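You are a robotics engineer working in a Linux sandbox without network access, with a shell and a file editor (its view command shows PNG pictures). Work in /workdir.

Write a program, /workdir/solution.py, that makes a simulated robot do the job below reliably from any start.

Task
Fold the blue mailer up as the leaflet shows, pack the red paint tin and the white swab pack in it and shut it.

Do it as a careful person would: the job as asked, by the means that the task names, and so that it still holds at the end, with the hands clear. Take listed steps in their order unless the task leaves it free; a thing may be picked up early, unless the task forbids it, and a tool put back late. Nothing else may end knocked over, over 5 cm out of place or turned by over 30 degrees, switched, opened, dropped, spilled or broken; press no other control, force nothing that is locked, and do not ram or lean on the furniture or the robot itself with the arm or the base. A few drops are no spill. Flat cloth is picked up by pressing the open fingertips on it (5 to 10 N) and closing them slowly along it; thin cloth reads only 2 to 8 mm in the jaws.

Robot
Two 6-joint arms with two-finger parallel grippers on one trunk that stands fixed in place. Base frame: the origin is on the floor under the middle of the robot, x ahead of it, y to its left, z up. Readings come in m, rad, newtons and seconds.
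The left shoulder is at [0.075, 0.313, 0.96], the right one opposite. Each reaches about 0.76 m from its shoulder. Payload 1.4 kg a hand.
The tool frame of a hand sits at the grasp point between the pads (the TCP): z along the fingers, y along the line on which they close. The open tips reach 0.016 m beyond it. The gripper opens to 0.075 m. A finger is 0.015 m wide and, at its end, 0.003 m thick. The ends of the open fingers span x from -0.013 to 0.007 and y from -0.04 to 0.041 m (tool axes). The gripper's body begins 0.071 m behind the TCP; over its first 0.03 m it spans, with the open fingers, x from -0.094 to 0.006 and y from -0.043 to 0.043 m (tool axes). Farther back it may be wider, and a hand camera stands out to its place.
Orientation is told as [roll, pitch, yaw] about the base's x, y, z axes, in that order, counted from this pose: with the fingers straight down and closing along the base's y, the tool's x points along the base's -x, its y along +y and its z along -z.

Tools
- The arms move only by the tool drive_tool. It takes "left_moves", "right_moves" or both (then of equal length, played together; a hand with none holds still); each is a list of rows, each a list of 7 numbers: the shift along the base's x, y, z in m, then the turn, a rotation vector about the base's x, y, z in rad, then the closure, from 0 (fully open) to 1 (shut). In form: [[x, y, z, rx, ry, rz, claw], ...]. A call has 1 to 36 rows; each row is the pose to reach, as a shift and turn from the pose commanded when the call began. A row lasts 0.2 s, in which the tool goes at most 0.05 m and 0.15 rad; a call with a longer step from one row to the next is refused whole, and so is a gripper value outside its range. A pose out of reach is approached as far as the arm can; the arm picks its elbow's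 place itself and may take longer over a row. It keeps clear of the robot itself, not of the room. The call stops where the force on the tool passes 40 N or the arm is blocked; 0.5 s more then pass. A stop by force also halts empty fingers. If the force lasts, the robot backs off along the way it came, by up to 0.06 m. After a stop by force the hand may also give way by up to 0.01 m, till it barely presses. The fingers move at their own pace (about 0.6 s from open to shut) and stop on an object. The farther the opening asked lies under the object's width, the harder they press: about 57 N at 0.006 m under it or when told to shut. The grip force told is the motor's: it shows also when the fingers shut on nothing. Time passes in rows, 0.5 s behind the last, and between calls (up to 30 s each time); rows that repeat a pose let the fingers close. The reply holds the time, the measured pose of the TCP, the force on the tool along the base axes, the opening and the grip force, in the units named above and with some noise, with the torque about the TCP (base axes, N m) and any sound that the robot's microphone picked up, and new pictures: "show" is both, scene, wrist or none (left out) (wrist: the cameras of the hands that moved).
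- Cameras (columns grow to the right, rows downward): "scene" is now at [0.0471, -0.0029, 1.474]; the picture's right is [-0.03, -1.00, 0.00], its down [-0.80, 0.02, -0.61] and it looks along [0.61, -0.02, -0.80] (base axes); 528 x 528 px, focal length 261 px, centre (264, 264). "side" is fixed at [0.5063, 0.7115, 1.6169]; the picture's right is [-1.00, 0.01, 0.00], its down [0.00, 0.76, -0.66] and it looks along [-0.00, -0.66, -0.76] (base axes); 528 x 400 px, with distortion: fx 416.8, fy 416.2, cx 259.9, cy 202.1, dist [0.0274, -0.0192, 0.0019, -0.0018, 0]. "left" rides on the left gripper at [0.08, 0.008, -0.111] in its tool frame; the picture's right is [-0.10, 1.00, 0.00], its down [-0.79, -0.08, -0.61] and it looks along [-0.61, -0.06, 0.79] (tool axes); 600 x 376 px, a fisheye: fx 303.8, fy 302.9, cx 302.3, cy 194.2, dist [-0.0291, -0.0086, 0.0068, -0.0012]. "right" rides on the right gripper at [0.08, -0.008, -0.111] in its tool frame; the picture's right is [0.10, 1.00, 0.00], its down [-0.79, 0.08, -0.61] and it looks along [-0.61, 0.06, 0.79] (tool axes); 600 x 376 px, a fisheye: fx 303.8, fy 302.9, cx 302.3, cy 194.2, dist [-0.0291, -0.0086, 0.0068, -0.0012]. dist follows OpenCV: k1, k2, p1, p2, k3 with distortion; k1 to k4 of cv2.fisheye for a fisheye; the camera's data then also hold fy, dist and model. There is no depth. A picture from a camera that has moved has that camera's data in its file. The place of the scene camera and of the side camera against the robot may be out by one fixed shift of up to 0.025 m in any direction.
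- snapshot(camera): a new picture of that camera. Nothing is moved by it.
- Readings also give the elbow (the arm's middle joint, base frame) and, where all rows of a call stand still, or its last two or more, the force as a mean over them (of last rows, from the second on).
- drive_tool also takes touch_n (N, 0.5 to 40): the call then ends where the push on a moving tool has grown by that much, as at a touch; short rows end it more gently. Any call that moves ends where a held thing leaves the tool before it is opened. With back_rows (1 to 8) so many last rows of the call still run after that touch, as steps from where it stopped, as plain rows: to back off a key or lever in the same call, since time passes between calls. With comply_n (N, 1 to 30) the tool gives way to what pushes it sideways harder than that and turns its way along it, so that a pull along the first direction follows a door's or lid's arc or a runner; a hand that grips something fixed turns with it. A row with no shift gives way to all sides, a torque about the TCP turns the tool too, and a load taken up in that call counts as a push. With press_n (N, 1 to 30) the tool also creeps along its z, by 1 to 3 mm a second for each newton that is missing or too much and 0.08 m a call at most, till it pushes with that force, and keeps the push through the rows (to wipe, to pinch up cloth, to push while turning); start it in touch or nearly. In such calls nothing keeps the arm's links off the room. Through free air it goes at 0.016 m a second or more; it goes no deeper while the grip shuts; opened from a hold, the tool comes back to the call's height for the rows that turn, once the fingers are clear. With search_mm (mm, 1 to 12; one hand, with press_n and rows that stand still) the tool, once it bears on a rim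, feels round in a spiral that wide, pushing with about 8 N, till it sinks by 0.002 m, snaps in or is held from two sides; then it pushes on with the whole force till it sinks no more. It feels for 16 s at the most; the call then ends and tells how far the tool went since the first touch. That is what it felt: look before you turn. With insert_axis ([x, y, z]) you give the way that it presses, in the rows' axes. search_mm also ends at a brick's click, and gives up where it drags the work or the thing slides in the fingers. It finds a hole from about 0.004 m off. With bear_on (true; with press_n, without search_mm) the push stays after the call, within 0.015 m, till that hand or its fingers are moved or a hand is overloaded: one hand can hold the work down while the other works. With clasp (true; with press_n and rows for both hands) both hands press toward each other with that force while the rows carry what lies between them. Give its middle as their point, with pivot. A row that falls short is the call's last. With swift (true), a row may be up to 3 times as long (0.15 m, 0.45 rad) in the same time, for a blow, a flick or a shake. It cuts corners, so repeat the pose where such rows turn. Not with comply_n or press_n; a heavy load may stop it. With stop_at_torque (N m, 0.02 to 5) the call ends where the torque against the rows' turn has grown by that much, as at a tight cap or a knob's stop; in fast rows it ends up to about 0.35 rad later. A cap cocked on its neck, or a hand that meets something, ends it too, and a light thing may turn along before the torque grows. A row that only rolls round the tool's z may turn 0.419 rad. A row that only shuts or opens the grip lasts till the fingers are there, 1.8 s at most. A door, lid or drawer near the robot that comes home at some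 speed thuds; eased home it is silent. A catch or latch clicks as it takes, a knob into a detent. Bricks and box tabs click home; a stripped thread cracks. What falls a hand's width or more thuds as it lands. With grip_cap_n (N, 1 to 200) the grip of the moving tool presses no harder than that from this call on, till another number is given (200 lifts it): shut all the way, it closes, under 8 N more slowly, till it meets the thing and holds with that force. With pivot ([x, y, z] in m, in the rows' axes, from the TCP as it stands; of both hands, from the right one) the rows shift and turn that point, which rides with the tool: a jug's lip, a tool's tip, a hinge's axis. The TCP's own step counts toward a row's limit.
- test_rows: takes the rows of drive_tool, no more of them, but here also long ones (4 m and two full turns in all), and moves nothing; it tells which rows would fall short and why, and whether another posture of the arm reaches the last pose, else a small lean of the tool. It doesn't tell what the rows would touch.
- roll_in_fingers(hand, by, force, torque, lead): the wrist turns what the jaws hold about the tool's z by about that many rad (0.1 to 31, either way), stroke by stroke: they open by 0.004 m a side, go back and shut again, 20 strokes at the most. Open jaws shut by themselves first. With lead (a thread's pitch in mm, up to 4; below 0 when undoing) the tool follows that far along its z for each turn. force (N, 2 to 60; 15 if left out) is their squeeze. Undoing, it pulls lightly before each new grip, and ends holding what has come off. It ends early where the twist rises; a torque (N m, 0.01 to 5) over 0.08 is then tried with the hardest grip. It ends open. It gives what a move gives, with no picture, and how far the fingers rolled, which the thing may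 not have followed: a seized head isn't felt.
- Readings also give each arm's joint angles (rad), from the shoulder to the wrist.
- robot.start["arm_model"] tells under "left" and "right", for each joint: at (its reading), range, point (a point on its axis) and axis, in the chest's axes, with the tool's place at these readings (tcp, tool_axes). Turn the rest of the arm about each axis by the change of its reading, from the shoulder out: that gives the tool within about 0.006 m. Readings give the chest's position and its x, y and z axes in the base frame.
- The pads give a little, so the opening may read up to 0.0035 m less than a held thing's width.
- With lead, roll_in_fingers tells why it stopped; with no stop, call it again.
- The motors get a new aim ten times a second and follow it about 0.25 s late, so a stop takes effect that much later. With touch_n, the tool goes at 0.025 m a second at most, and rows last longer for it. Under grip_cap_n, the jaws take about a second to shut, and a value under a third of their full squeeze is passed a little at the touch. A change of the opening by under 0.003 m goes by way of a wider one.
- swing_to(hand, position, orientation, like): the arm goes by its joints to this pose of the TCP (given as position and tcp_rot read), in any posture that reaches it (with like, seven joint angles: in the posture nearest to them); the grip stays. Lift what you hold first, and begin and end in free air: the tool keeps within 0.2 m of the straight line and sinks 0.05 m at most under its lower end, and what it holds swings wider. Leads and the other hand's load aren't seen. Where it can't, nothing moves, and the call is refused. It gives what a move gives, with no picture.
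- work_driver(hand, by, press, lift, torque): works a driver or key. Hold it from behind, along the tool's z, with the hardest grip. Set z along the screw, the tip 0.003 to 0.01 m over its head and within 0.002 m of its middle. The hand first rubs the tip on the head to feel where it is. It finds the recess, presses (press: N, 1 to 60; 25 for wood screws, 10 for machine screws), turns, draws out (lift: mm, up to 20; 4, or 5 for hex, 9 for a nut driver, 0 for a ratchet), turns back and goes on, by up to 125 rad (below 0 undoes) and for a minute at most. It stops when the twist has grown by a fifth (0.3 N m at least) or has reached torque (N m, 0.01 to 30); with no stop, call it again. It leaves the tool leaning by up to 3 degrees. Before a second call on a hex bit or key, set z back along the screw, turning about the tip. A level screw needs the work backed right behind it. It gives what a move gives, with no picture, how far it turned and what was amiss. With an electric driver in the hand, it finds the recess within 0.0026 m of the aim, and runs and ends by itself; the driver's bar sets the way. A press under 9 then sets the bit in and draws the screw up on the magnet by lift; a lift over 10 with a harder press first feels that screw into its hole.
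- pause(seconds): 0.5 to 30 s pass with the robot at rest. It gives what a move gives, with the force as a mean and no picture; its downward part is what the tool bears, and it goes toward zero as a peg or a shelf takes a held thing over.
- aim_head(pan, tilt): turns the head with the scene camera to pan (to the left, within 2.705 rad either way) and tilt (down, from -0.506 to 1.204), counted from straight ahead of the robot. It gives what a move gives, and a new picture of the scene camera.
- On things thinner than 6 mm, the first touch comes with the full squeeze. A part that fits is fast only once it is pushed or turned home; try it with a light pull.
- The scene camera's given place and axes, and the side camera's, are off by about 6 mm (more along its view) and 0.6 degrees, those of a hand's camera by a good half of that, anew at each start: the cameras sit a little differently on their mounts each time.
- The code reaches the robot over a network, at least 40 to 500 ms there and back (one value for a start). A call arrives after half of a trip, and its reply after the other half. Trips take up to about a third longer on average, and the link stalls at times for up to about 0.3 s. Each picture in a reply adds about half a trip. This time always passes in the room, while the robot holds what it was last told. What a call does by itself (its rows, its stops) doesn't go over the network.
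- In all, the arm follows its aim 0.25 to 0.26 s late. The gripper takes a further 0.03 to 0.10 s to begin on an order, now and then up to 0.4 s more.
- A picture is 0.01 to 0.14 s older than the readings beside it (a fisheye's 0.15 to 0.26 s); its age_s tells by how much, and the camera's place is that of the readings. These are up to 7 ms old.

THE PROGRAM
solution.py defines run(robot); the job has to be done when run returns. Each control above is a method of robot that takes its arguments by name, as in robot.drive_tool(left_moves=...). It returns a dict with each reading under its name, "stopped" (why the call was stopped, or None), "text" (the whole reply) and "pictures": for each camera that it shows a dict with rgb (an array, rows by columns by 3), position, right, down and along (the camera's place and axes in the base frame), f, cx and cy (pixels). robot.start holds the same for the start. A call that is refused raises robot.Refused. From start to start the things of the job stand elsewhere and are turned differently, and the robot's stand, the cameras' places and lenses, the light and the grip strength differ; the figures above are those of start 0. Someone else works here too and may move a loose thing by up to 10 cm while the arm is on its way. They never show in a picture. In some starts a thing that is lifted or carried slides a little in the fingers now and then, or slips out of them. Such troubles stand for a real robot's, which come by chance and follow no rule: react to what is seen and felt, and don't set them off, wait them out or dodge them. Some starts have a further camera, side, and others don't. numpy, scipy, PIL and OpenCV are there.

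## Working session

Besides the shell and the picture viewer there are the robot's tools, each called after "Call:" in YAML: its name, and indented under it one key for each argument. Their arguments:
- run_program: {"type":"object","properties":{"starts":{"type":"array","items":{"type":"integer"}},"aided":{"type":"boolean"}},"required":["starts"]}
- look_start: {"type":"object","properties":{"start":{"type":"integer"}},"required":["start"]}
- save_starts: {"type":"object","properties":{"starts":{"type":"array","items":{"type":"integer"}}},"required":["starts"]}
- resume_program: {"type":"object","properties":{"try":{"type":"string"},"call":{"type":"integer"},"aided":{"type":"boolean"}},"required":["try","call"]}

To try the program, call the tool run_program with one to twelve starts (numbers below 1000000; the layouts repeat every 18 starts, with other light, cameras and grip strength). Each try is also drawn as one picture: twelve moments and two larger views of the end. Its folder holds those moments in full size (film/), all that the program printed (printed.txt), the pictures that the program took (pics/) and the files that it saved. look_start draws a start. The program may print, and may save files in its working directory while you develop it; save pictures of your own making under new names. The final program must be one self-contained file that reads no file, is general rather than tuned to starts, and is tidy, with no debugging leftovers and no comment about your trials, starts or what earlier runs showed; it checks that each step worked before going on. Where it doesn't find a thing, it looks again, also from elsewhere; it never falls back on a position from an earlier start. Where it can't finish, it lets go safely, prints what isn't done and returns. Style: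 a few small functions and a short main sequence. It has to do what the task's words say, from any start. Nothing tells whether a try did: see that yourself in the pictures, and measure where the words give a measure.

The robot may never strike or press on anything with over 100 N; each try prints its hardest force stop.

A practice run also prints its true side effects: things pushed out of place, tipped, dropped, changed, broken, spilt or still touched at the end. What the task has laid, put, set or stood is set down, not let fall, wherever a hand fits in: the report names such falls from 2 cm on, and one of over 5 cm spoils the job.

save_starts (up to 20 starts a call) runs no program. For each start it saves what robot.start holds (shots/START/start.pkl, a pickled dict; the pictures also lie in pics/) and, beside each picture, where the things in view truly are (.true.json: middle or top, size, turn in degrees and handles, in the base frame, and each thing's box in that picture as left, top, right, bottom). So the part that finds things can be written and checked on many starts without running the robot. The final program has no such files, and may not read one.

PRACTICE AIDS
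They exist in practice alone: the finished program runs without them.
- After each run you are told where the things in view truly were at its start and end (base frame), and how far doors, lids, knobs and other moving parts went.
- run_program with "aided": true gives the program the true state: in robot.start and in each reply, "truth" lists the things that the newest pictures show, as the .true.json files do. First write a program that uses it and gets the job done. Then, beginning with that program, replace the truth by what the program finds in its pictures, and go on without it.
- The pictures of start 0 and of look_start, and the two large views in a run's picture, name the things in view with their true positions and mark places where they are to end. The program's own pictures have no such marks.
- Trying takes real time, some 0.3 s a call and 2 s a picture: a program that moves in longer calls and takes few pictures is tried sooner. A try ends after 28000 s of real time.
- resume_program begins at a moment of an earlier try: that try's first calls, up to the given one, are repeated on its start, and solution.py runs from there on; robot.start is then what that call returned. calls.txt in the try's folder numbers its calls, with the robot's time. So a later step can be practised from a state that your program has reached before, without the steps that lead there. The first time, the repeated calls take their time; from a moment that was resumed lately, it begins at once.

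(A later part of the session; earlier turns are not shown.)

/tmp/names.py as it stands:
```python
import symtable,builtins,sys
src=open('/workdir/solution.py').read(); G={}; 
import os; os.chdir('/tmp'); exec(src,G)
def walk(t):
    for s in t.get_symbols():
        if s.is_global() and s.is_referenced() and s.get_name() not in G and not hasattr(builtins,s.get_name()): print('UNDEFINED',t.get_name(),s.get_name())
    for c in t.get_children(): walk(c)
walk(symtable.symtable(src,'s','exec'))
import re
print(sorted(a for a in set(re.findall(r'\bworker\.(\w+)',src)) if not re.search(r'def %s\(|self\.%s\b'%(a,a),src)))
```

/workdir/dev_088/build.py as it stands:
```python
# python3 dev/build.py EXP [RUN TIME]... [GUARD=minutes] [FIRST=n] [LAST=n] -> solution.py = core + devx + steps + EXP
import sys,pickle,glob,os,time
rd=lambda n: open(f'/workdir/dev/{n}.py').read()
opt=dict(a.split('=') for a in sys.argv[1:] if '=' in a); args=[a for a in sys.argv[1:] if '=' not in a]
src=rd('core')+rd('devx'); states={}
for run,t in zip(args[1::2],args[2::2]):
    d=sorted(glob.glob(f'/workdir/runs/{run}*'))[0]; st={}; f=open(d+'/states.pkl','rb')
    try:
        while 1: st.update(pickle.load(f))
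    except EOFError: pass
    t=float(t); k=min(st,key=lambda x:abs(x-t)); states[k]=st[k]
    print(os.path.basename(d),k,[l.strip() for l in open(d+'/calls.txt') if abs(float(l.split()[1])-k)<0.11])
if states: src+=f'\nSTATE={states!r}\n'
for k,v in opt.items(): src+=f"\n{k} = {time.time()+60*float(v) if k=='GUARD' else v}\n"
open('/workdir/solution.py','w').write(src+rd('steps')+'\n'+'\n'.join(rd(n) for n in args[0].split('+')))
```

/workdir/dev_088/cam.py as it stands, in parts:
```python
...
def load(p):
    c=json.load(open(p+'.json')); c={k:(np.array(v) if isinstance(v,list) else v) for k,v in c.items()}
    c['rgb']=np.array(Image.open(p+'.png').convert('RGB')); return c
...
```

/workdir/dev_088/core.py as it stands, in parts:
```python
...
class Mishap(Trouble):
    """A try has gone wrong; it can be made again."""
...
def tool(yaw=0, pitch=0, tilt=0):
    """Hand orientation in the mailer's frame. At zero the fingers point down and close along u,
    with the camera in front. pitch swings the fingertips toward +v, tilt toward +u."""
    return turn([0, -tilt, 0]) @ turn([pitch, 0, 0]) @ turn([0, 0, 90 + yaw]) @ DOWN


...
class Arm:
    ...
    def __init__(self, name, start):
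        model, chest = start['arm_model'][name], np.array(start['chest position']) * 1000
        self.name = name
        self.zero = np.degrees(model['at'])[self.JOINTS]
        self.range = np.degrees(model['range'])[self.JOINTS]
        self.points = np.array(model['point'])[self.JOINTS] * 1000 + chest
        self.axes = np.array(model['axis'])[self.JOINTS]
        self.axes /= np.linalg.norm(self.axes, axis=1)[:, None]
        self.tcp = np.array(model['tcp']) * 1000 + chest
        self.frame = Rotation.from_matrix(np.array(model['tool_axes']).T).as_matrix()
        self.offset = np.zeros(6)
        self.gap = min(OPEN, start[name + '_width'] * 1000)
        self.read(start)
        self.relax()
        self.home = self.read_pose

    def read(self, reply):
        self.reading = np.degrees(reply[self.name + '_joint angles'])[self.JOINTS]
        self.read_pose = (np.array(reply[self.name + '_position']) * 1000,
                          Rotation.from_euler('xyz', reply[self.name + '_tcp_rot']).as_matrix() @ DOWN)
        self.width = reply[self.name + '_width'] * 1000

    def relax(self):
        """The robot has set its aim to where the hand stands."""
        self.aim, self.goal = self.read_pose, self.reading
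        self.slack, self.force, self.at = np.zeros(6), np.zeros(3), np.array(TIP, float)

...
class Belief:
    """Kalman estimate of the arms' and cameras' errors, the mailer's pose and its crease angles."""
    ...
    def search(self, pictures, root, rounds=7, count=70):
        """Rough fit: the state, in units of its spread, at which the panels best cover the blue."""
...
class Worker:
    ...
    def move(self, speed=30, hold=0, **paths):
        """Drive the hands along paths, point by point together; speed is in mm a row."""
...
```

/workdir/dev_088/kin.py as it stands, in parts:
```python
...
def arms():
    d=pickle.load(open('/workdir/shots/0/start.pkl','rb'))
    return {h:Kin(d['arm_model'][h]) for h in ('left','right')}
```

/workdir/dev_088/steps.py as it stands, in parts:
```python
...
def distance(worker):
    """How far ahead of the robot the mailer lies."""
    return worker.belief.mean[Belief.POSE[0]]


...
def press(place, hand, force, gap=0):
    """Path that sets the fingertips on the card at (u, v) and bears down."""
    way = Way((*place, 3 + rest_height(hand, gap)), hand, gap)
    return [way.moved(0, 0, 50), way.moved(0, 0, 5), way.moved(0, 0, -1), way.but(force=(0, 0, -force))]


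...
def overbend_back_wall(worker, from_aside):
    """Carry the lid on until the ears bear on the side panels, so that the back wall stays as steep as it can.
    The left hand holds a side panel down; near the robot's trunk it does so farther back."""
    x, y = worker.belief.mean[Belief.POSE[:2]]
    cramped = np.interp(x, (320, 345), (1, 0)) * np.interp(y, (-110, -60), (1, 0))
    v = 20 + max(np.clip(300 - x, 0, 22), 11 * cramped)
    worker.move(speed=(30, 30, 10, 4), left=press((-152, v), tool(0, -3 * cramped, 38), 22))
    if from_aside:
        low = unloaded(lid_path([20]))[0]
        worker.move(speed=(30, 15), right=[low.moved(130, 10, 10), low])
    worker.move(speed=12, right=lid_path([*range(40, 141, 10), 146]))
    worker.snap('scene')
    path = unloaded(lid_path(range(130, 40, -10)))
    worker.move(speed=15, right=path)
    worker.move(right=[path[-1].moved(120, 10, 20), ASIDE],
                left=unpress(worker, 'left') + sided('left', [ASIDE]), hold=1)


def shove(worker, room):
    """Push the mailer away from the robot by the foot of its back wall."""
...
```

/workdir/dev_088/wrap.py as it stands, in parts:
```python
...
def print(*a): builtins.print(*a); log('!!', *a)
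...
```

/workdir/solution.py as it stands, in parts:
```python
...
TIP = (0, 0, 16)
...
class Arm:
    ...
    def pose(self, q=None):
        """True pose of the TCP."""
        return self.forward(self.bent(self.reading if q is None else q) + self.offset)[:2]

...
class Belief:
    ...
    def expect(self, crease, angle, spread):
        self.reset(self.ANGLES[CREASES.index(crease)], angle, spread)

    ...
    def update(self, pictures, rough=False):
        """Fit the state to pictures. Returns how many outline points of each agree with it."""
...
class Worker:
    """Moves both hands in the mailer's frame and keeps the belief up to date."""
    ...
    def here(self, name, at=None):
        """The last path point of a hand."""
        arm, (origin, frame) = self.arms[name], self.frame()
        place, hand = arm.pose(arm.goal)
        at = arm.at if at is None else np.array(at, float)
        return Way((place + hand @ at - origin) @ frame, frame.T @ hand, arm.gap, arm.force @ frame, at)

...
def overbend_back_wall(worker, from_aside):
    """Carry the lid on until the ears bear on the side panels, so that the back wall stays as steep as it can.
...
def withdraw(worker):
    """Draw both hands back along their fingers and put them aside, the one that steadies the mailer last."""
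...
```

```bash
cd /workdir && for s in 082_start33 083_start46 084_start51 083_start34 082_start34; do echo "--- $s"; grep -B2 -A9 -m1 "out of reach" runs/$s/out.txt | cut -c1-190; done; grep -h "shove<" runs/087*/out.txt | cut -c1-120; grep -n "out of reach" -B4 -A2 runs/083_start46/solution.py | head -30
```

```text
--- 082_start33
t=245.2/520 L -257,-53,47 e 0,-1,-1 F -1,0,0 w0.0
t=246.3/523 L -257,-55,45 e -45,-13,37 F 0,1,-2 w0.0 R e 2,-9,-27
   >>  ["left hand out of reach, approached as far as the arm can: row 2 (row 2: the arm would meet the robot's body; short by 0.003 m and 0.0 rad)"]
MISHAP a hand was stopped
t=247.8/526 L -275,-59,59 e -18,-4,14 F -1,0,1 w5.9
   >>  ["left hand out of reach, approached as far as the arm can: row 2 (row 2: the arm would meet the robot's body; short by 0.005 m and 0.0 rad)"]
t=249.4/530 L -305,-64,89 e 0,0,0 F -1,0,1 w14.0
   >> stopped in row 5 (left hand): the arm was blocked; the commanded pose is now the measured one ['the left forearm leant on something, up to 12 N']
t=253.2/538 L -209,-1,110 e -4,-1,0 F 1,-1,-2 w0.0
t=254.2/540 R 62,-56,54 e 0,-1,0 F -1,1,0 w16.7
t=257.2/544 R 164,-56,142 e 2,-2,0 F 1,1,0 w16.6
t=259.3/547 R 209,-3,108 e 4,-3,-2 F -1,0,-2 w0.0
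--- 083_start46
t=224.7/520 L -257,-51,49 e 0,1,1 F -3,1,-2 w0.0
t=226.3/525 L -255,-49,28 e -43,-7,20 F 1,0,-2 w0.0 R e 1,1,0
   >>  ["left hand out of reach, approached as far as the arm can: row 5 (row 5: the arm would meet the robot's body; short by 0.006 m and 0.0 rad)"]
MISHAP a hand was stopped
t=227.5/528 L -266,-50,33 e 0,0,0 F -1,1,-1 w10.5
   >> stopped in row 3 (left hand): the arm was blocked; the commanded pose is now the measured one ["left hand out of reach, approached as far as the arm can: row 3 (row 3: the arm would me
t=228.6/531 L -268,-56,42 e 103,5,-56 F -3,-3,5 w14.4
   >>  ["left hand out of reach, approached as far as the arm can: row 2 (row 2: the arm would meet the robot's body; short by 0.012 m and 0.0 rad)", 'the left forearm leant on something, up
t=232.4/540 L -116,15,63 e 89,15,-47 F 1,1,-1 w0.0
   >>  ['the left forearm leant on something, up to 10 N']
t=233.6/542 R 65,-47,82 e 0,-1,0 F 0,2,1 w16.5
t=236.6/547 R 165,-41,169 e 1,-1,0 F 0,0,1 w16.5
--- 084_start51
t=161.7/308 R 65,148,83 e 1,1,-1 F 0,3,-2 w0.0
t=166.7/314 L -152,49,43 e 53,49,-67 F 0,0,2 w0.0 R 199,43,109 e -6,43,-1 F -1,0,0 w0.0
   >>  ["right hand out of reach, approached as far as the arm can: row 21 (row 21: the arm would meet the robot's body; short by 0.003 m and 0.035 rad)"]
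MISHAP a hand was stopped
t=169.7/318 L -104,87,7 e 48,38,-36 F 3,3,-9 w14.2
t=172.8/323 L -180,64,84 e 48,39,-53 F 0,-2,1 w14.4
t=174.2/324 L -160,40,56 e 45,40,-54 F 1,-3,1 w0.0
t=175.7/325 R 189,75,104 e -10,32,-6 F 1,3,0 w13.7
t=178.8/330 R 266,51,197 e -10,32,-6 F 1,1,1 w13.7
t=181.3/332 R 200,41,109 e -5,41,-1 F 0,-1,-1 w0.0
LOOK 181 lrs [127,70,168]0.88 [104,70,168]0.88 [ 239.  -26. -117.] T 233 -21 -117.0 lid=-0/0 rw=6/6
t=187.6/344 L -153,48,2 e -1,-1,-3 F -2,-1,-24 w0.0
--- 083_start34
t=113.0/230 L -39,-8,53 e -1,0,-1 F 1,-1,2 w0.0
t=119.0/241 L -155,15,2 e -3,-5,-3 F 2,1,-28 w0.0
   >>  ["left hand out of reach, approached as far as the arm can: row 27 (row 27: the arm would meet the robot's body; short by 0.004 m and 0.017 rad)"]
MISHAP a hand was stopped
t=122.1/247 L -146,17,11 e 9,2,10 F 0,-1,-1 w14.2
t=125.2/253 L -254,17,89 e 4,2,2 F -1,-2,1 w14.4
t=128.6/258 L -202,1,112 e 3,1,2 F -2,-1,0 w0.0
t=129.6/260 R 64,178,49 e 0,0,-1 F 0,2,-1 w13.9
t=132.4/263 R 186,162,106 e -1,-1,-1 F 2,4,-1 w13.9
t=136.4/267 R 206,0,111 e 1,0,1 F -1,-2,-1 w0.0
LOOK 136 lrs [171,164,193]0.97 [ 309. -117.  -84.] T 302 -116 -84.0 
t=143.6/281 L -149,20,6 e 3,0,2 F 1,0,-21 w0.0
--- 082_start34
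LOOK 238 ls [119,270]0.95 [ 350. -101.  -90.] T 343 -101 -89.0 lfe=62/83 rfe=92/85
t=242.6/497 L -254,-51,49 e 3,1,1 F 0,-1,-1 w0.0
   >>  ["left hand out of reach, approached as far as the arm can: row 15 (row 15: the arm would meet the robot's body; short by 0.005 m and 0.07 rad)"]
MISHAP a hand was stopped
t=243.6/499 L -252,-51,51 e 2,0,1 F 2,-2,1 w13.9
t=246.6/505 L -367,-62,121 e 3,2,2 F -2,1,-1 w13.9
t=250.5/514 L -202,3,111 e 3,3,1 F 2,2,0 w0.0
t=251.9/516 R 63,-58,34 e -1,2,-2 F -2,1,0 w16.3
t=254.9/522 R 161,-66,123 e -1,-1,-1 F 2,2,2 w16.3
t=256.9/523 R 205,0,108 e 0,0,-2 F -1,0,-1 w0.0
LOOK 257 lrs [125,149,283]0.96 [ 358. -110.  -86.] T 351 -109 -86.0 lfe=74/83 rfe=93/79
t=262.6/536 R 62,-62,43 e 0,-1,-1 F 1,3,-1 w29.8
t=156.0/302 shove<raise_front_wall L -40,36,106 e 0,0,0 F -3,-0,1 w0.0
t=158.2/304 shove<raise_front_wall L -204,1,112 e 1,1,2 F -3,-1,-0 w0.0
t=154.3/315 shove<raise_front_wall L -39,36,105 e 1,-0,-1 F -4,-0,0 w0.0
t=156.6/317 shove<raise_front_wall L -203,-0,112 e 2,-0,2 F -3,-1,-1 w0.0
571-            return max(0, min(int(early[1]), len(rows)) - 2)
572-        if reply['stopped']:
573-            for arm in self.arms.values():
574-                arm.relax()
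575:        if reply['stopped'] or 'out of reach' in reply['text']:
576-            raise Mishap('a hand was stopped')
577-        return len(rows)
--
1525-            worker.move(speed=(30, 8, 8, 8, 8, 20), **{name: [
1526-                way.moved(0, 0, 30), way, way.but(force=-5 * UP), near.but(force=-5 * UP), near, near.moved(0, 0, 60)]})
1527-            worker.move(**{name: lookout(name)}, hold=1)
1528-            return
1529:    raise Trouble(f'the {item} lies out of reach')
1530-
1531-
```

```bash
cd /workdir && grep -n "relax" dev/*.py | cut -c1-140; sed -n '/def send/,/def settle/p' dev/core.py; grep -n "cramped\|< 270" -B1 -A1 dev/steps.py dev/main.py; grep -n "def send" -A14 dev/devx.py | cut -c1-200
```

```text
dev/core.py:85:        self.relax()
dev/core.py:94:    def relax(self):
dev/core.py:581:                arm.relax()
    def send(self, rows, options):
        """One call of the robot; returns how many of its rows are done."""
        moves = {}
        for name in rows[0]:
            place, hand = self.arms[name].aim
            moves[name + '_moves'] = [[*map(float, (row[name][0] - place) / 1000),
                                       *map(float, np.radians(turn_of(row[name][1] @ hand.T))),
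                                       float(np.clip(1 - row[name][2] / OPEN, 0, 1))] for row in rows]
        try:
            reply = self.reply = self.robot.drive_tool(**moves, **options)
        except self.robot.Refused:
            for arm in self.arms.values():
                arm.goal = arm.reading
            raise Mishap('a move was refused') from None
        self.clicks += reply['text'].count('click')
        for name, arm in self.arms.items():
            arm.read(reply)
            arm.aim = arm.read_pose if reply['stopped'] else rows[-1].get(name, arm.aim)[:2]
        early = re.search(r'row (\d+).*left the tool', reply['stopped'] or '')
        if early:
            return max(0, min(int(early[1]), len(rows)) - 2)
        if reply['stopped']:
            for arm in self.arms.values():
                arm.relax()
        if reply['stopped'] or 'out of reach' in reply['text']:
            raise Mishap('a hand was stopped')
        return len(rows)

    def settle(self):
dev/steps.py-476-    x, y = worker.belief.mean[Belief.POSE[:2]]
dev/steps.py:477:    cramped = np.interp(x, (320, 345), (1, 0)) * np.interp(y, (-110, -60), (1, 0))
dev/steps.py:478:    v = 20 + max(np.clip(300 - x, 0, 22), 11 * cramped)
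dev/steps.py:479:    worker.move(speed=(30, 30, 10, 4), left=press((-152, v), tool(0, -3 * cramped, 38), 22))
dev/steps.py-480-    if from_aside:
--
dev/main.py-89-        lift_lid(worker)
dev/main.py:90:    elif distance(worker) < 270:
dev/main.py-91-        shove(worker, 290 - distance(worker))
35:    def send(s, rows, options):
36-        try: done = _Worker.send(s, rows, options); err = None
37-        except Trouble as e: err = e
38-        r = s.reply; s.t = r['time']; fr = s.frame()[1]
39-        f = lambda v: ','.join('%.0f' % x for x in v).replace('-0', '0'); line = f't={s.t:.1f}/{time.time() - T0:.0f}'
40-        for h in rows[0]:
41-            w = s.here(h); a = s.arms[h]; held = h == getattr(s, 'holder', None) and len(rows[0]) > 1
42-            line += f" {h[0].upper()}" + ('' if held else f" {f(s.tip(h, w.at))}") + f" e {f(s.tip(h, w.at) - w.place)}" + ('' if held else f" F {f(-np.array(r[h + '_contact_force']) @ fr)} w{a.wid
43-        s.p(line)
44-        extra = [l[:230] for l in r['text'].split('\n') if l and not l.startswith(('left_', 'right_', 'time', 'chest', 'head', 'stops so far', 'left joints', 'right joints', 'stopped in'))]
45-        if extra or r['stopped']: s.p('   >>', (r['stopped'] or '')[:200], extra)
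46-        s.save()
47-        if err: raise err
48-        if time.time() > globals().get('GUARD', 1e12): raise Trouble('wall clock')
49-        return done
```

```bash
cd /workdir && cat > /tmp/e89.py <<'EOF'
def sub(f,a,b):
    s=open(f).read(); assert s.count(a)==1,(f,a,s.count(a)); open(f,'w').write(s.replace(a,b))
C,S,M='dev/core.py','dev/steps.py','dev/main.py'
sub(C,"        self.home = self.read_pose\n","        self.aim = self.home = self.read_pose\n")
sub(C,'''        """The robot has set its aim to where the hand stands."""
        self.aim, self.goal = self.read_pose, self.reading
''','''        """Plan on from where the hand stands."""
        self.goal = self.reading
''')
sub(C,"                arm.goal = arm.reading\n            raise Mishap('a move was refused')","                arm.relax()\n            raise Mishap('a move was refused')")
sub(C,"""        for name, arm in self.arms.items():
            arm.read(reply)
            arm.aim = arm.read_pose if reply['stopped'] else rows[-1].get(name, arm.aim)[:2]
""","""        barred = re.search(r'row (\\d+): the arm would meet', reply['text'])
        last = rows[:int(barred[1])][-1] if barred else rows[-1]
        for name, arm in self.arms.items():
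            arm.read(reply)
            arm.aim = arm.read_pose if reply['stopped'] else last.get(name, arm.aim)[:2]
""")
sub(C,"""        if reply['stopped']:
            for arm in self.arms.values():
                arm.relax()
        if reply['stopped'] or 'out of reach' in reply['text']:
            raise Mishap('a hand was stopped')
""","""        if reply['stopped'] or 'out of reach' in reply['text']:
            for arm in self.arms.values():
                arm.relax()
            raise Mishap(reply['stopped'] or 'a hand fell short of its path')
""")
sub(S,"""near the robot's trunk it does so farther back.\"\"\"
    x, y = worker.belief.mean[Belief.POSE[:2]]
    cramped = np.interp(x, (320, 345), (1, 0)) * np.interp(y, (-110, -60), (1, 0))
    v = 20 + max(np.clip(300 - x, 0, 22), 11 * cramped)
    worker.move(speed=(30, 30, 10, 4), left=press((-152, v), tool(0, -3 * cramped, 38), 22))
""","""near the robot's trunk it does so farther back and leans away.\"\"\"
    origin, frame = worker.belief.frame()
    x = (origin - 152 * frame[:, 0])[0]
    cramped = np.interp(x, (320, 345), (1, 0)) * np.interp(origin[1], (-110, -60), (1, 0))
    near = np.clip(300 - x, 0, 22)
    v, lean = 20 + max(near, 11 * cramped), max(near / 4.5, 3 * cramped)
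    worker.move(speed=(30, 30, 10, 4), left=press((-152, v), tool(0, -lean, 38), 22))
""")
sub(M,"""    elif distance(worker) < 270:
        shove(worker, 290 - distance(worker))""","""    elif distance(worker) < 292:
        shove(worker, 302 - distance(worker))""")
EOF
python3 /tmp/e89.py && python3 dev/build.py main && for n in 15 9 16; do (python3 dev/dry.py $n q c > /tmp/d$n.txt 2>&1 &) ; done; sleep 1; cp solution.py /tmp/devbuild.py; sleep 25; for n in 15 9 16; do echo == $n; grep -c . /tmp/d$n.txt; grep "\[-15[0-9], [2-4]\|^time\|Error\|Trace" /tmp/d$n.txt | head -8 | cut -c1-200; done
```

```text
== 15
0
== 9
0
== 16
0
```

```bash
cd /workdir && python3 dev/final.py && python3 /tmp/names.py; diff sol_088.py solution.py; cat > /tmp/t89.py <<'EOF'
import pickle,numpy as np
G={}; exec(open('/workdir/solution.py').read(),G); globals().update(G)
st=pickle.load(open('/workdir/shots/15/start.pkl','rb'))
class R:
    start=st; text=''; stopped=None
    class Refused(Exception): pass
    def drive_tool(s,**k): s.k=k; return {**st,'text':s.text,'stopped':s.stopped}
r=R(); w=Worker(r); w.placed=True; w.belief.mean[Belief.POSE]=284,-58,740,-85; w.belief.expect('back',35,1)
a=w.arms['left']; p0=a.aim[0].copy()
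r.text="left hand out of reach, approached as far as the arm can: row 3 (row 3: the arm would meet the robot's body; short by 0.004 m and 0.017 rad)"
try: overbend_back_wall(w,True)
except Mishap as m: print(m,(a.aim[0]-p0).round(1),(np.array(r.k['left_moves'][2][:3])*1000).round(1),np.abs(a.goal-a.reading).max())
r.text=''; withdraw(w); print('withdrawn',w.here('left').place.round())
r.stopped='stopped in row 2: blocked'
try: overbend_back_wall(w,True)
except Mishap as m: print(m,np.allclose(a.aim[0],a.read_pose[0]))
r.stopped=None
for x,y,yaw in [(284,-58,-85),(275,-58,-86),(290,-120,-85),(305,-120,-85),(282,-57,-88),(294,-1,-88),(284,0,-94),(352,-33,-90),(330,-123,-91)]:
    w=Worker(r); w.placed=True; w.belief.mean[Belief.POSE]=x,y,740,yaw; a=w.arms['left']; log=[]
    mv=w.move
    def first(**k):
        mv(**k); p,Q=a.aim; e=k['left'][-1]; o,f=w.frame()
        print((x,y,yaw),'cam',(p+Q@[80,8,-111]).round(),'v',e.place.round(),'miss',(a.pose(a.goal)[0]+a.pose(a.goal)[1]@TIP-o-f@e.place).round(1),'q',a.goal.round()); raise StopIteration
    w.move=first
    try: overbend_back_wall(w,False)
    except StopIteration: pass
EOF
python3 /tmp/t89.py; sleep 20;  for n in 15 9 16; do echo == $n; grep -c . /tmp/d$n.txt; grep "\[-15[0-9], [2-4]\|^time\|Error\|Trace" /tmp/d$n.txt | head -8 | cut -c1-200; done
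```

```text
UNDEFINED top panel
UNDEFINED top outline
[]
87c87
<         self.home = self.read_pose
---
>         self.aim = self.home = self.read_pose
96,97c96,97
<         """The robot has set its aim to where the hand stands."""
<         self.aim, self.goal = self.read_pose, self.reading
---
>         """Plan on from where the hand stands."""
>         self.goal = self.reading
567c567
<                 arm.goal = arm.reading
---
>                 arm.relax()
569a570,571
>         barred = re.search(r'row (\d+): the arm would meet', reply['text'])
>         last = rows[:int(barred[1])][-1] if barred else rows[-1]
572c574
<             arm.aim = arm.read_pose if reply['stopped'] else rows[-1].get(name, arm.aim)[:2]
---
>             arm.aim = arm.read_pose if reply['stopped'] else last.get(name, arm.aim)[:2]
576c578
<         if reply['stopped']:
---
>         if reply['stopped'] or 'out of reach' in reply['text']:
579,580c581
<         if reply['stopped'] or 'out of reach' in reply['text']:
<             raise Mishap('a hand was stopped')
---
>             raise Mishap(reply['stopped'] or 'a hand fell short of its path')
1135,1139c1136,1142
<     The left hand holds a side panel down; near the robot's trunk it does so farther back."""
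<     x, y = worker.belief.mean[Belief.POSE[:2]]
<     cramped = np.interp(x, (320, 345), (1, 0)) * np.interp(y, (-110, -60), (1, 0))
<     v = 20 + max(np.clip(300 - x, 0, 22), 11 * cramped)
<     worker.move(speed=(30, 30, 10, 4), left=press((-152, v), tool(0, -3 * cramped, 38), 22))
---
>     The left hand holds a side panel down; near the robot's trunk it does so farther back and leans away."""
>     origin, frame = worker.belief.frame()
>     x = (origin - 152 * frame[:, 0])[0]
>     cramped = np.interp(x, (320, 345), (1, 0)) * np.interp(origin[1], (-110, -60), (1, 0))
>     near = np.clip(300 - x, 0, 22)
>     v, lean = 20 + max(near, 11 * cramped), max(near / 4.5, 3 * cramped)
>     worker.move(speed=(30, 30, 10, 4), left=press((-152, v), tool(0, -lean, 38), 22))
1669,1670c1672,1673
<     elif distance(worker) < 270:
<         shove(worker, 290 - distance(worker))
---
>     elif distance(worker) < 292:
>         shove(worker, 302 - distance(worker))
a hand fell short of its path [ 21.1  11.8 -87.2] [ 21.1  11.8 -87.2] 0.0
withdrawn [-137.   -8.  258.]
stopped in row 2: blocked True
(284, -58, -85) cam [208. 203. 804.] v [-152.   42.    5.] miss [ 0.  0. -0.] q [ 16.  36. 128.   6.  53.  23.]
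(275, -58, -86) cam [205. 204. 805.] v [-152.   42.    5.] miss [ 0.  0. -0.] q [ 17.  36. 129.   6.  53.  22.]
(290, -120, -85) cam [207. 148. 796.] v [-152.   42.    5.] miss [ 0.  0. -0.] q [ 26.  39. 123.   2.  55.  35.]
(305, -120, -85) cam [204. 146. 794.] v [-152.   31.    5.] miss [ 0.  0. -0.] q [ 26.  38. 124.  -1.  57.  36.]
(282, -57, -88) cam [221. 207. 802.] v [-152.   42.    5.] miss [ 0.  0. -0.] q [ 16.  38. 124.  11.  53.  19.]
(294, -1, -88) cam [227. 259. 805.] v [-152.   34.    5.] miss [ 0.  0. -0.] q [  6.  37. 125.  16.  52.   8.]
(284, 0, -94) cam [235. 264. 803.] v [-152.   28.    5.] miss [ 0.1  0.  -0. ] q [  8.  38. 122.  20.  52.   3.]
(352, -33, -90) cam [260. 228. 792.] v [-152.   20.    5.] miss [0. 0. 0.] q [ 11.  42. 114.  16.  53.  14.]
(330, -123, -91) cam [247. 149. 785.] v [-152.   27.    5.] miss [ 0.  0. -0.] q [ 25.  44. 110.  11.  55.  28.]
== 15
118
time 563
leg 105 {'r': [184, 157, 103], 'l': [-152, 39, 5]} {} [r tip/lid -5] [r tip/right wing -12] [r finger/right wing -13]
== 9
112
time 553
leg 39 {'l': [-157, 45, 0], 'r': [133, 122, 0]} {} [l tip/left outer -3] [r tip/right back ear -4]
leg 40 {'l': [-157, 27, 0], 'r': [121, 140, 0]} {} [l tip/left outer -3]
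leg 105 {'r': [184, 157, 103], 'l': [-152, 32, 5]} {} [r tip/lid -5] [r tip/right wing -12] [r finger/right wing -13]
== 16
112
time 548
leg 105 {'r': [184, 157, 103], 'l': [-152, 31, 5]} {} [r tip/lid -5] [r tip/right wing -12] [r finger/right wing -13]
```

Call:
run_program:
  starts: [105,117,65,79,55,57,123,76,71,106,60,72]
  aided: false

```text
start 105: the program ran to its end; ended at 562 s after 283 calls; force stops 0; side effects: none; picture: runs/089_start105/film.png
truly, at the start (base frame, m): blue mailer middle [0.284, -0.054, 0.741], turned -54.0 degrees; red paint tin middle [0.442, 0.273, 0.749], turned -134.0 degrees; blue mailer inside top [0.288, -0.052, 0.743], turned -54.0 degrees; white swab pack middle [0.258, -0.412, 0.75], turned -158.0 degrees; blue mailer left back ear middle [0.286, 0.097, 0.741], turned to 0.0 degrees (shut 90.0, open 0.0); blue mailer left lid wing middle [0.367, 0.142, 0.741], turned to 0.0 degrees (shut 90.0, open 0.0); blue mailer back wall middle [0.359, -0.001, 0.741], turned to -0.0 degrees (shut 90.0, open 0.0); blue mailer right front ear middle [0.282, -0.205, 0.741], turned to -0.0 degrees (shut 90.0, open 0.0); blue mailer lid middle [0.431, 0.052, 0.741], turned to -0.0 degrees (shut 90.0, open 0.0); blue mailer left outer wall middle [0.207, 0.052, 0.741], turned to -0.0 degrees (shut 90.0, open 0.0); blue mailer right wall top middle [0.382, -0.19, 0.741], turned to 0.0 degrees (shut 90.0, open 0.0); blue mailer right outer wall middle [0.361, -0.16, 0.741], turned to -0.0 degrees (shut 90.0, open 0.0); blue mailer right inner wall middle [0.403, -0.218, 0.741], turned to 0.0 degrees (shut 90.0, open 0.0); blue mailer left wall top middle [0.186, 0.081, 0.741], turned to 0.0 degrees (shut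 90.0, open 0.0); blue mailer left inner wall middle [0.166, 0.109, 0.741], turned to 0.0 degrees (shut 90.0, open 0.0); blue mailer tuck flap middle [0.501, 0.103, 0.741], turned to -0.0 degrees (shut 90.0, open 0.0)
truly, at the end (base frame, m): blue mailer middle [0.335, -0.005, 0.741], turned -94.0 degrees; red paint tin middle [0.34, 0.001, 0.752], turned 87.0 degrees; blue mailer inside top [0.339, -0.005, 0.743], turned -94.0 degrees; white swab pack middle [0.338, -0.016, 0.772], turned -93.0 degrees; blue mailer left wall top middle [0.342, 0.09, 0.807], turned to 86.7 degrees (shut 90.0, open 0.0); blue mailer right back ear middle [0.363, -0.102, 0.775], turned to 89.5 degrees (shut 90.0, open 0.0); blue mailer left back ear middle [0.377, 0.087, 0.775], turned to 89.5 degrees (shut 90.0, open 0.0); blue mailer right wall top middle [0.328, -0.1, 0.807], turned to 88.3 degrees (shut 90.0, open 0.0); blue mailer left outer wall middle [0.343, 0.093, 0.774], turned to 89.5 degrees (shut 90.0, open 0.0); blue mailer left lid wing middle [0.348, 0.082, 0.781], turned to 89.1 degrees (shut 90.0, open 0.0); blue mailer right outer wall middle [0.328, -0.103, 0.774], turned to 89.5 degrees (shut 90.0, open 0.0); blue mailer right lid wing middle [0.336, -0.093, 0.781], turned to 89.1 degrees (shut 90.0, open 0.0); blue mailer left inner wall middle [0.342, 0.086, 0.775], turned to 92.6 degrees (shut 90.0, open 0.0); blue mailer right inner wall middle [0.329, -0.096, 0.775], turned to 91.1 degrees (shut 90.0, open 0.0); blue mailer left front ear middle [0.306, 0.093, 0.775], turned to 89.5 degrees (shut 90.0, open 0.0); blue mailer right front ear middle [0.292, -0.097, 0.775], turned to 89.5 degrees (shut 90.0, open 0.0)
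truly, parts that move: blue mailer left back ear turns from 90 (shut) to 0 (open) degrees: 0 at the start, -11 to 171.9 on the way, 89.5 at the end; blue mailer left lid wing turns from 90 (shut) to 0 (open) degrees: 0 at the start, -0.1 to 169.8 on the way, 89.1 at the end; blue mailer back wall turns from 90 (shut) to 0 (open) degrees: -0 at the start, -0 to 138 on the way, 85.5 at the end; blue mailer right front ear turns from 90 (shut) to 0 (open) degrees: -0 at the start, -0 to 164.9 on the way, 89.5 at the end; blue mailer lid turns from 90 (shut) to 0 (open) degrees: -0 at the start, -15.9 to 95.8 on the way, 95.8 at the end; blue mailer left outer wall turns from 90 (shut) to 0 (open) degrees: -0 at the start, -0.3 to 90.4 on the way, 89.5 at the end; blue mailer right wall top turns from 90 (shut) to 0 (open) degrees: 0 at the start, 0 to 89.6 on the way, 88.3 at the end; blue mailer right outer wall turns from 90 (shut) to 0 (open) degrees: -0 at the start, -0 to 90.4 on the way, 89.5 at the end

start 117: the program ran to its end; ended at 599 s after 280 calls; force stops 0; side effects: none; picture: runs/089_start117/film.png
truly, at the start (base frame, m): blue mailer middle [0.291, 0.026, 0.741], turned -127.0 degrees; red paint tin middle [0.37, 0.338, 0.749], turned 151.0 degrees; blue mailer inside top [0.294, 0.023, 0.743], turned -127.0 degrees; white swab pack middle [0.255, -0.275, 0.75], turned 14.0 degrees; blue mailer right back ear middle [0.289, -0.126, 0.741], turned to 0.0 degrees (shut 90.0, open 0.0); blue mailer left front ear middle [0.292, 0.177, 0.741], turned to -0.0 degrees (shut 90.0, open 0.0); blue mailer right lid wing middle [0.368, -0.173, 0.741], turned to 0.0 degrees (shut 90.0, open 0.0); blue mailer left wall top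 middle [0.391, 0.158, 0.741], turned to 0.0 degrees (shut 90.0, open 0.0); blue mailer left inner wall middle [0.413, 0.187, 0.741], turned to 0.0 degrees (shut 90.0, open 0.0); blue mailer left outer wall middle [0.37, 0.13, 0.741], turned to -0.0 degrees (shut 90.0, open 0.0); blue mailer right outer wall middle [0.211, -0.079, 0.741], turned to -0.0 degrees (shut 90.0, open 0.0); blue mailer back wall middle [0.364, -0.03, 0.741], turned to -0.0 degrees (shut 90.0, open 0.0); blue mailer right wall top middle [0.19, -0.107, 0.741], turned to 0.0 degrees (shut 90.0, open 0.0); blue mailer lid middle [0.435, -0.084, 0.741], turned to -0.0 degrees (shut 90.0, open 0.0); blue mailer right inner wall middle [0.168, -0.135, 0.741], turned to 0.0 degrees (shut 90.0, open 0.0); blue mailer left back ear middle [0.436, 0.068, 0.741], turned to 0.0 degrees (shut 90.0, open 0.0)
truly, at the end (base frame, m): blue mailer middle [0.361, -0.004, 0.741], turned -98.0 degrees; red paint tin middle [0.362, 0.002, 0.752], turned 83.0 degrees; blue mailer inside top [0.365, -0.005, 0.743], turned -98.0 degrees; white swab pack middle [0.363, -0.017, 0.772], turned 82.0 degrees; blue mailer left wall top middle [0.375, 0.09, 0.807], turned to 87.0 degrees (shut 90.0, open 0.0); blue mailer left back ear middle [0.409, 0.085, 0.774], turned to 89.5 degrees (shut 90.0, open 0.0); blue mailer right back ear middle [0.382, -0.103, 0.774], turned to 89.5 degrees (shut 90.0, open 0.0); blue mailer left outer wall middle [0.375, 0.093, 0.774], turned to 89.5 degrees (shut 90.0, open 0.0); blue mailer right wall top middle [0.348, -0.098, 0.807], turned to 87.1 degrees (shut 90.0, open 0.0); blue mailer left lid wing middle [0.38, 0.081, 0.78], turned to 89.9 degrees (shut 90.0, open 0.0);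 blue mailer left inner wall middle [0.374, 0.086, 0.775], turned to 92.3 degrees (shut 90.0, open 0.0); blue mailer right lid wing middle [0.355, -0.091, 0.78], turned to 89.1 degrees (shut 90.0, open 0.0); blue mailer right outer wall middle [0.347, -0.102, 0.774], turned to 89.5 degrees (shut 90.0, open 0.0); blue mailer left front ear middle [0.339, 0.095, 0.775], turned to 89.5 degrees (shut 90.0, open 0.0); blue mailer right inner wall middle [0.348, -0.095, 0.775], turned to 92.2 degrees (shut 90.0, open 0.0); blue mailer right front ear middle [0.312, -0.093, 0.775], turned to 89.5 degrees (shut 90.0, open 0.0)
truly, parts that move: blue mailer right back ear turns from 90 (shut) to 0 (open) degrees: 0 at the start, -4.4 to 171.8 on the way, 89.5 at the end; blue mailer left front ear turns from 90 (shut) to 0 (open) degrees: -0 at the start, -0 to 162.7 on the way, 89.5 at the end; blue mailer right lid wing turns from 90 (shut) to 0 (open) degrees: 0 at the start, -14.7 to 167.2 on the way, 89.1 at the end; blue mailer left wall top turns from 90 (shut) to 0 (open) degrees: 0 at the start, 0 to 91.3 on the way, 87 at the end; blue mailer left inner wall turns from 90 (shut) to 0 (open) degrees: 0 at the start, 0 to 110.9 on the way, 92.3 at the end; blue mailer left outer wall turns from 90 (shut) to 0 (open) degrees: -0 at the start, -0.1 to 90.4 on the way, 89.5 at the end; blue mailer right outer wall turns from 90 (shut) to 0 (open) degrees: -0 at the start, -0 to 90.6 on the way, 89.5 at the end; blue mailer back wall turns from 90 (shut) to 0 (open) degrees: -0 at the start, -0 to 139.5 on the way, 86.1 at the end

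start 65: the program ran to its end; ended at 697 s after 300 calls; force stops 0; side effects: none; picture: runs/089_start65/film.png
truly, at the start (base frame, m): blue mailer middle [0.296, -0.025, 0.741], turned -75.0 degrees; red paint tin middle [0.351, 0.33, 0.749], turned -66.0 degrees; blue mailer inside top [0.3, -0.024, 0.743], turned -75.0 degrees; white swab pack middle [0.414, -0.356, 0.75], turned 127.0 degrees; blue mailer right outer wall middle [0.331, -0.152, 0.741], turned to -0.0 degrees (shut 90.0, open 0.0); blue mailer right wall top middle [0.34, -0.186, 0.741], turned to 0.0 degrees (shut 90.0, open 0.0); blue mailer right front ear middle [0.241, -0.166, 0.741], turned to -0.0 degrees (shut 90.0, open 0.0); blue mailer right inner wall middle [0.35, -0.22, 0.741], turned to 0.0 degrees (shut 90.0, open 0.0); blue mailer right back ear middle [0.415, -0.118, 0.741], turned to 0.0 degrees (shut 90.0, open 0.0); blue mailer front wall middle [0.208, -0.05, 0.741], turned to 0.0 degrees (shut 90.0, open 0.0); blue mailer left outer wall middle [0.262, 0.101, 0.741], turned to -0.0 degrees (shut 90.0, open 0.0); blue mailer back wall middle [0.385, -0.001, 0.741], turned to -0.0 degrees (shut 90.0, open 0.0); blue mailer left wall top middle [0.252, 0.135, 0.741], turned to 0.0 degrees (shut 90.0, open 0.0); blue mailer left front ear middle [0.177, 0.068, 0.741], turned to -0.0 degrees (shut 90.0, open 0.0); blue mailer left inner wall middle [0.243, 0.169, 0.741], turned to 0.0 degrees (shut 90.0, open 0.0); blue mailer left back ear middle [0.351, 0.115, 0.741], turned to 0.0 degrees (shut 90.0, open 0.0)
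truly, at the end (base frame, m): blue mailer middle [0.338, 0.003, 0.741], turned -97.0 degrees; red paint tin middle [0.34, 0.008, 0.752], turned -97.0 degrees; blue mailer inside top [0.342, 0.002, 0.743], turned -97.0 degrees; blue mailer left wall top middle [0.35, 0.098, 0.807], turned to 86.2 degrees (shut 90.0, open 0.0); blue mailer left back ear middle [0.385, 0.093, 0.775], turned to 89.5 degrees (shut 90.0, open 0.0); blue mailer right back ear middle [0.362, -0.096, 0.775], turned to 89.5 degrees (shut 90.0, open 0.0); blue mailer left outer wall middle [0.35, 0.101, 0.774], turned to 89.5 degrees (shut 90.0, open 0.0); blue mailer right wall top middle [0.327, -0.092, 0.807], turned to 88.5 degrees (shut 90.0, open 0.0); blue mailer left lid wing middle [0.356, 0.089, 0.78], turned to 89.1 degrees (shut 90.0, open 0.0); blue mailer left inner wall middle [0.349, 0.094, 0.775], turned to 93.2 degrees (shut 90.0, open 0.0); blue mailer right lid wing middle [0.335, -0.085, 0.78], turned to 89.1 degrees (shut 90.0, open 0.0); blue mailer right outer wall middle [0.327, -0.095, 0.774], turned to 89.5 degrees (shut 90.0, open 0.0); blue mailer right inner wall middle [0.328, -0.088, 0.775], turned to 90.9 degrees (shut 90.0, open 0.0); blue mailer left front ear middle [0.314, 0.102, 0.775], turned to 89.5 degrees (shut 90.0, open 0.0); blue mailer right front ear middle [0.291, -0.087, 0.775], turned to 89.5 degrees (shut 90.0, open 0.0); blue mailer back wall middle [0.4, -0.004, 0.774], turned to 85.4 degrees (shut 90.0, open 0.0)
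truly, parts that move: blue mailer right outer wall turns from 90 (shut) to 0 (open) degrees: -0 at the start, -0 to 90.5 on the way, 89.5 at the end; blue mailer right wall top turns from 90 (shut) to 0 (open) degrees: 0 at the start, 0 to 89.9 on the way, 88.5 at the end; blue mailer right front ear turns from 90 (shut) to 0 (open) degrees: -0 at the start, -0 to 170 on the way, 89.5 at the end; blue mailer right inner wall turns from 90 (shut) to 0 (open) degrees: 0 at the start, 0 to 108.5 on the way, 90.9 at the end; blue mailer right back ear turns from 90 (shut) to 0 (open) degrees: 0 at the start, -4.3 to 166.7 on the way, 89.5 at the end; blue mailer front wall turns from 90 (shut) to 0 (open) degrees: 0 at the start, 0 to 89.1 on the way, 84 at the end; blue mailer left outer wall turns from 90 (shut) to 0 (open) degrees: -0 at the start, -0.2 to 90.4 on the way, 89.5 at the end; blue mailer back wall turns from 90 (shut) to 0 (open) degrees: -0 at the start, -0 to 139.3 on the way, 85.4 at the end

start 79: the program ran to its end; ended at 618 s after 287 calls; force stops 0; side effects: none; picture: runs/089_start79/film.png
truly, at the start (base frame, m): blue mailer middle [0.33, -0.05, 0.741], turned -125.0 degrees; red paint tin middle [0.36, 0.312, 0.749], turned -61.0 degrees; blue mailer inside top [0.333, -0.052, 0.743], turned -125.0 degrees; white swab pack middle [0.571, -0.321, 0.75], turned -64.0 degrees; blue mailer left front ear middle [0.325, 0.101, 0.741], turned to -0.0 degrees (shut 90.0, open 0.0); blue mailer left inner wall middle [0.445, 0.116, 0.741], turned to 0.0 degrees (shut 90.0, open 0.0); blue mailer left wall top middle [0.425, 0.087, 0.741], turned to 0.0 degrees (shut 90.0, open 0.0); blue mailer left outer wall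 middle [0.405, 0.057, 0.741], turned to -0.0 degrees (shut 90.0, open 0.0); blue mailer front wall middle [0.255, 0.002, 0.741], turned to 0.0 degrees (shut 90.0, open 0.0); blue mailer left back ear middle [0.473, -0.002, 0.741], turned to 0.0 degrees (shut 90.0, open 0.0); blue mailer back wall middle [0.405, -0.103, 0.741], turned to -0.0 degrees (shut 90.0, open 0.0); blue mailer left lid wing middle [0.542, -0.063, 0.741], turned to 0.0 degrees (shut 90.0, open 0.0); blue mailer right front ear middle [0.186, -0.098, 0.741], turned to -0.0 degrees (shut 90.0, open 0.0); blue mailer right lid wing middle [0.415, -0.246, 0.741], turned to 0.0 degrees (shut 90.0, open 0.0); blue mailer lid middle [0.478, -0.154, 0.741], turned to -0.0 degrees (shut 90.0, open 0.0); blue mailer right outer wall middle [0.254, -0.157, 0.741], turned to -0.0 degrees (shut 90.0, open 0.0)
truly, at the end (base frame, m): blue mailer middle [0.347, -0.004, 0.741], turned -94.0 degrees; red paint tin middle [0.351, 0.003, 0.752], turned -94.0 degrees; blue mailer inside top [0.351, -0.004, 0.743], turned -94.0 degrees; white swab pack middle [0.349, -0.009, 0.772], turned 87.0 degrees; blue mailer right back ear middle [0.376, -0.101, 0.775], turned to 89.5 degrees (shut 90.0, open 0.0); blue mailer right wall top middle [0.341, -0.099, 0.807], turned to 88.3 degrees (shut 90.0, open 0.0); blue mailer left wall top middle [0.353, 0.091, 0.807], turned to 87.1 degrees (shut 90.0, open 0.0); blue mailer left back ear middle [0.388, 0.088, 0.775], turned to 89.5 degrees (shut 90.0, open 0.0); blue mailer left outer wall middle [0.354, 0.094, 0.774], turned to 89.5 degrees (shut 90.0, open 0.0); blue mailer right outer wall middle [0.34, -0.103, 0.774], turned to 89.5 degrees (shut 90.0, open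 0.0); blue mailer right lid wing middle [0.348, -0.092, 0.78], turned to 89.1 degrees (shut 90.0, open 0.0); blue mailer left lid wing middle [0.36, 0.083, 0.78], turned to 89.1 degrees (shut 90.0, open 0.0); blue mailer left inner wall middle [0.353, 0.087, 0.775], turned to 92.3 degrees (shut 90.0, open 0.0); blue mailer right inner wall middle [0.341, -0.095, 0.775], turned to 91.1 degrees (shut 90.0, open 0.0); blue mailer left front ear middle [0.317, 0.093, 0.775], turned to 89.5 degrees (shut 90.0, open 0.0); blue mailer right front ear middle [0.305, -0.097, 0.775], turned to 89.5 degrees (shut 90.0, open 0.0)
truly, parts that move: blue mailer left front ear turns from 90 (shut) to 0 (open) degrees: -0 at the start, -0 to 162.6 on the way, 89.5 at the end; blue mailer left inner wall turns from 90 (shut) to 0 (open) degrees: 0 at the start, 0 to 110.9 on the way, 92.3 at the end; blue mailer left wall top turns from 90 (shut) to 0 (open) degrees: 0 at the start, 0 to 92.6 on the way, 87.1 at the end; blue mailer left outer wall turns from 90 (shut) to 0 (open) degrees: -0 at the start, -0.1 to 90.4 on the way, 89.5 at the end; blue mailer front wall turns from 90 (shut) to 0 (open) degrees: 0 at the start, 0 to 88.6 on the way, 84 at the end; blue mailer left back ear turns from 90 (shut) to 0 (open) degrees: 0 at the start, -4.9 to 172 on the way, 89.5 at the end; blue mailer back wall turns from 90 (shut) to 0 (open) degrees: -0 at the start, -0 to 138.9 on the way, 85.8 at the end; blue mailer left lid wing turns from 90 (shut) to 0 (open) degrees: 0 at the start, 0 to 167.9 on the way, 89.1 at the end

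start 55: the program ran to its end; ended at 657 s after 282 calls; force stops 0; side effects: none; picture: runs/089_start55/film.png
truly, at the start (base frame, m): blue mailer middle [0.432, -0.026, 0.741], turned -100.0 degrees; red paint tin middle [0.636, 0.208, 0.749], turned -156.0 degrees; blue mailer inside top [0.436, -0.026, 0.743], turned -100.0 degrees; white swab pack middle [0.397, -0.401, 0.75], turned -31.0 degrees; blue mailer right inner wall middle [0.396, -0.224, 0.741], turned to 0.0 degrees (shut 90.0, open 0.0); blue mailer right wall top middle [0.402, -0.19, 0.741], turned to 0.0 degrees (shut 90.0, open 0.0); blue mailer right outer wall middle [0.409, -0.154, 0.741], turned to -0.0 degrees (shut 90.0, open 0.0); blue mailer right front ear middle [0.322, -0.129, 0.741], turned to -0.0 degrees (shut 90.0, open 0.0); blue mailer right back ear middle [0.499, -0.161, 0.741], turned to 0.0 degrees (shut 90.0, open 0.0); blue mailer front wall middle [0.342, -0.009, 0.741], turned to 0.0 degrees (shut 90.0, open 0.0); blue mailer right lid wing middle [0.591, -0.167, 0.741], turned to 0.0 degrees (shut 90.0, open 0.0); blue mailer back wall middle [0.522, -0.042, 0.741], turned to -0.0 degrees (shut 90.0, open 0.0); blue mailer lid middle [0.61, -0.058, 0.741], turned to -0.0 degrees (shut 90.0, open 0.0); blue mailer left front ear middle [0.365, 0.11, 0.741], turned to -0.0 degrees (shut 90.0, open 0.0); blue mailer left inner wall middle [0.468, 0.173, 0.741], turned to 0.0 degrees (shut 90.0, open 0.0); blue mailer left outer wall middle [0.455, 0.103, 0.741], turned to -0.0 degrees (shut 90.0, open 0.0)
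truly, at the end (base frame, m): blue mailer middle [0.328, -0.001, 0.741], turned -90.0 degrees; red paint tin middle [0.327, 0.004, 0.752], turned 90.0 degrees; blue mailer inside top [0.332, -0.001, 0.743], turned -90.0 degrees; white swab pack middle [0.327, -0.002, 0.772], turned 90.0 degrees; blue mailer left back ear middle [0.363, 0.095, 0.775], turned to 89.5 degrees (shut 90.0, open 0.0); blue mailer right back ear middle [0.364, -0.096, 0.775], turned to 89.5 degrees (shut 90.0, open 0.0); blue mailer left wall top middle [0.328, 0.095, 0.807], turned to 85.7 degrees (shut 90.0, open 0.0); blue mailer right wall top middle [0.329, -0.096, 0.807], turned to 87.1 degrees (shut 90.0, open 0.0); blue mailer left outer wall middle [0.328, 0.098, 0.774], turned to 89.5 degrees (shut 90.0, open 0.0); blue mailer left lid wing middle [0.335, 0.087, 0.78], turned to 89.1 degrees (shut 90.0, open 0.0); blue mailer right outer wall middle [0.329, -0.099, 0.774], turned to 89.5 degrees (shut 90.0, open 0.0); blue mailer right lid wing middle [0.336, -0.088, 0.78], turned to 90.2 degrees (shut 90.0, open 0.0); blue mailer left inner wall middle [0.328, 0.091, 0.775], turned to 93.7 degrees (shut 90.0, open 0.0); blue mailer right inner wall middle [0.329, -0.092, 0.775], turned to 92.3 degrees (shut 90.0, open 0.0); blue mailer left front ear middle [0.292, 0.094, 0.775], turned to 89.5 degrees (shut 90.0, open 0.0); blue mailer right front ear middle [0.293, -0.096, 0.775], turned to 89.5 degrees (shut 90.0, open 0.0)
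truly, parts that move: blue mailer right inner wall turns from 90 (shut) to 0 (open) degrees: 0 at the start, 0 to 109.9 on the way, 92.3 at the end; blue mailer right wall top turns from 90 (shut) to 0 (open) degrees: 0 at the start, 0 to 89.4 on the way, 87.1 at the end; blue mailer right outer wall turns from 90 (shut) to 0 (open) degrees: -0 at the start, -0 to 90.7 on the way, 89.5 at the end; blue mailer right front ear turns from 90 (shut) to 0 (open) degrees: -0 at the start, -0 to 172 on the way, 89.5 at the end; blue mailer right back ear turns from 90 (shut) to 0 (open) degrees: 0 at the start, -4 to 171.3 on the way, 89.5 at the end; blue mailer front wall turns from 90 (shut) to 0 (open) degrees: 0 at the start, 0 to 89.6 on the way, 83.9 at the end; blue mailer right lid wing turns from 90 (shut) to 0 (open) degrees: 0 at the start, -11.1 to 166.2 on the way, 90.2 at the end; blue mailer back wall turns from 90 (shut) to 0 (open) degrees: -0 at the start, -0 to 138.9 on the way, 85.5 at the end

start 57: the program ran to its end; ended at 729 s after 331 calls; force stops 0; side effects: none; picture: runs/089_start57/film.png
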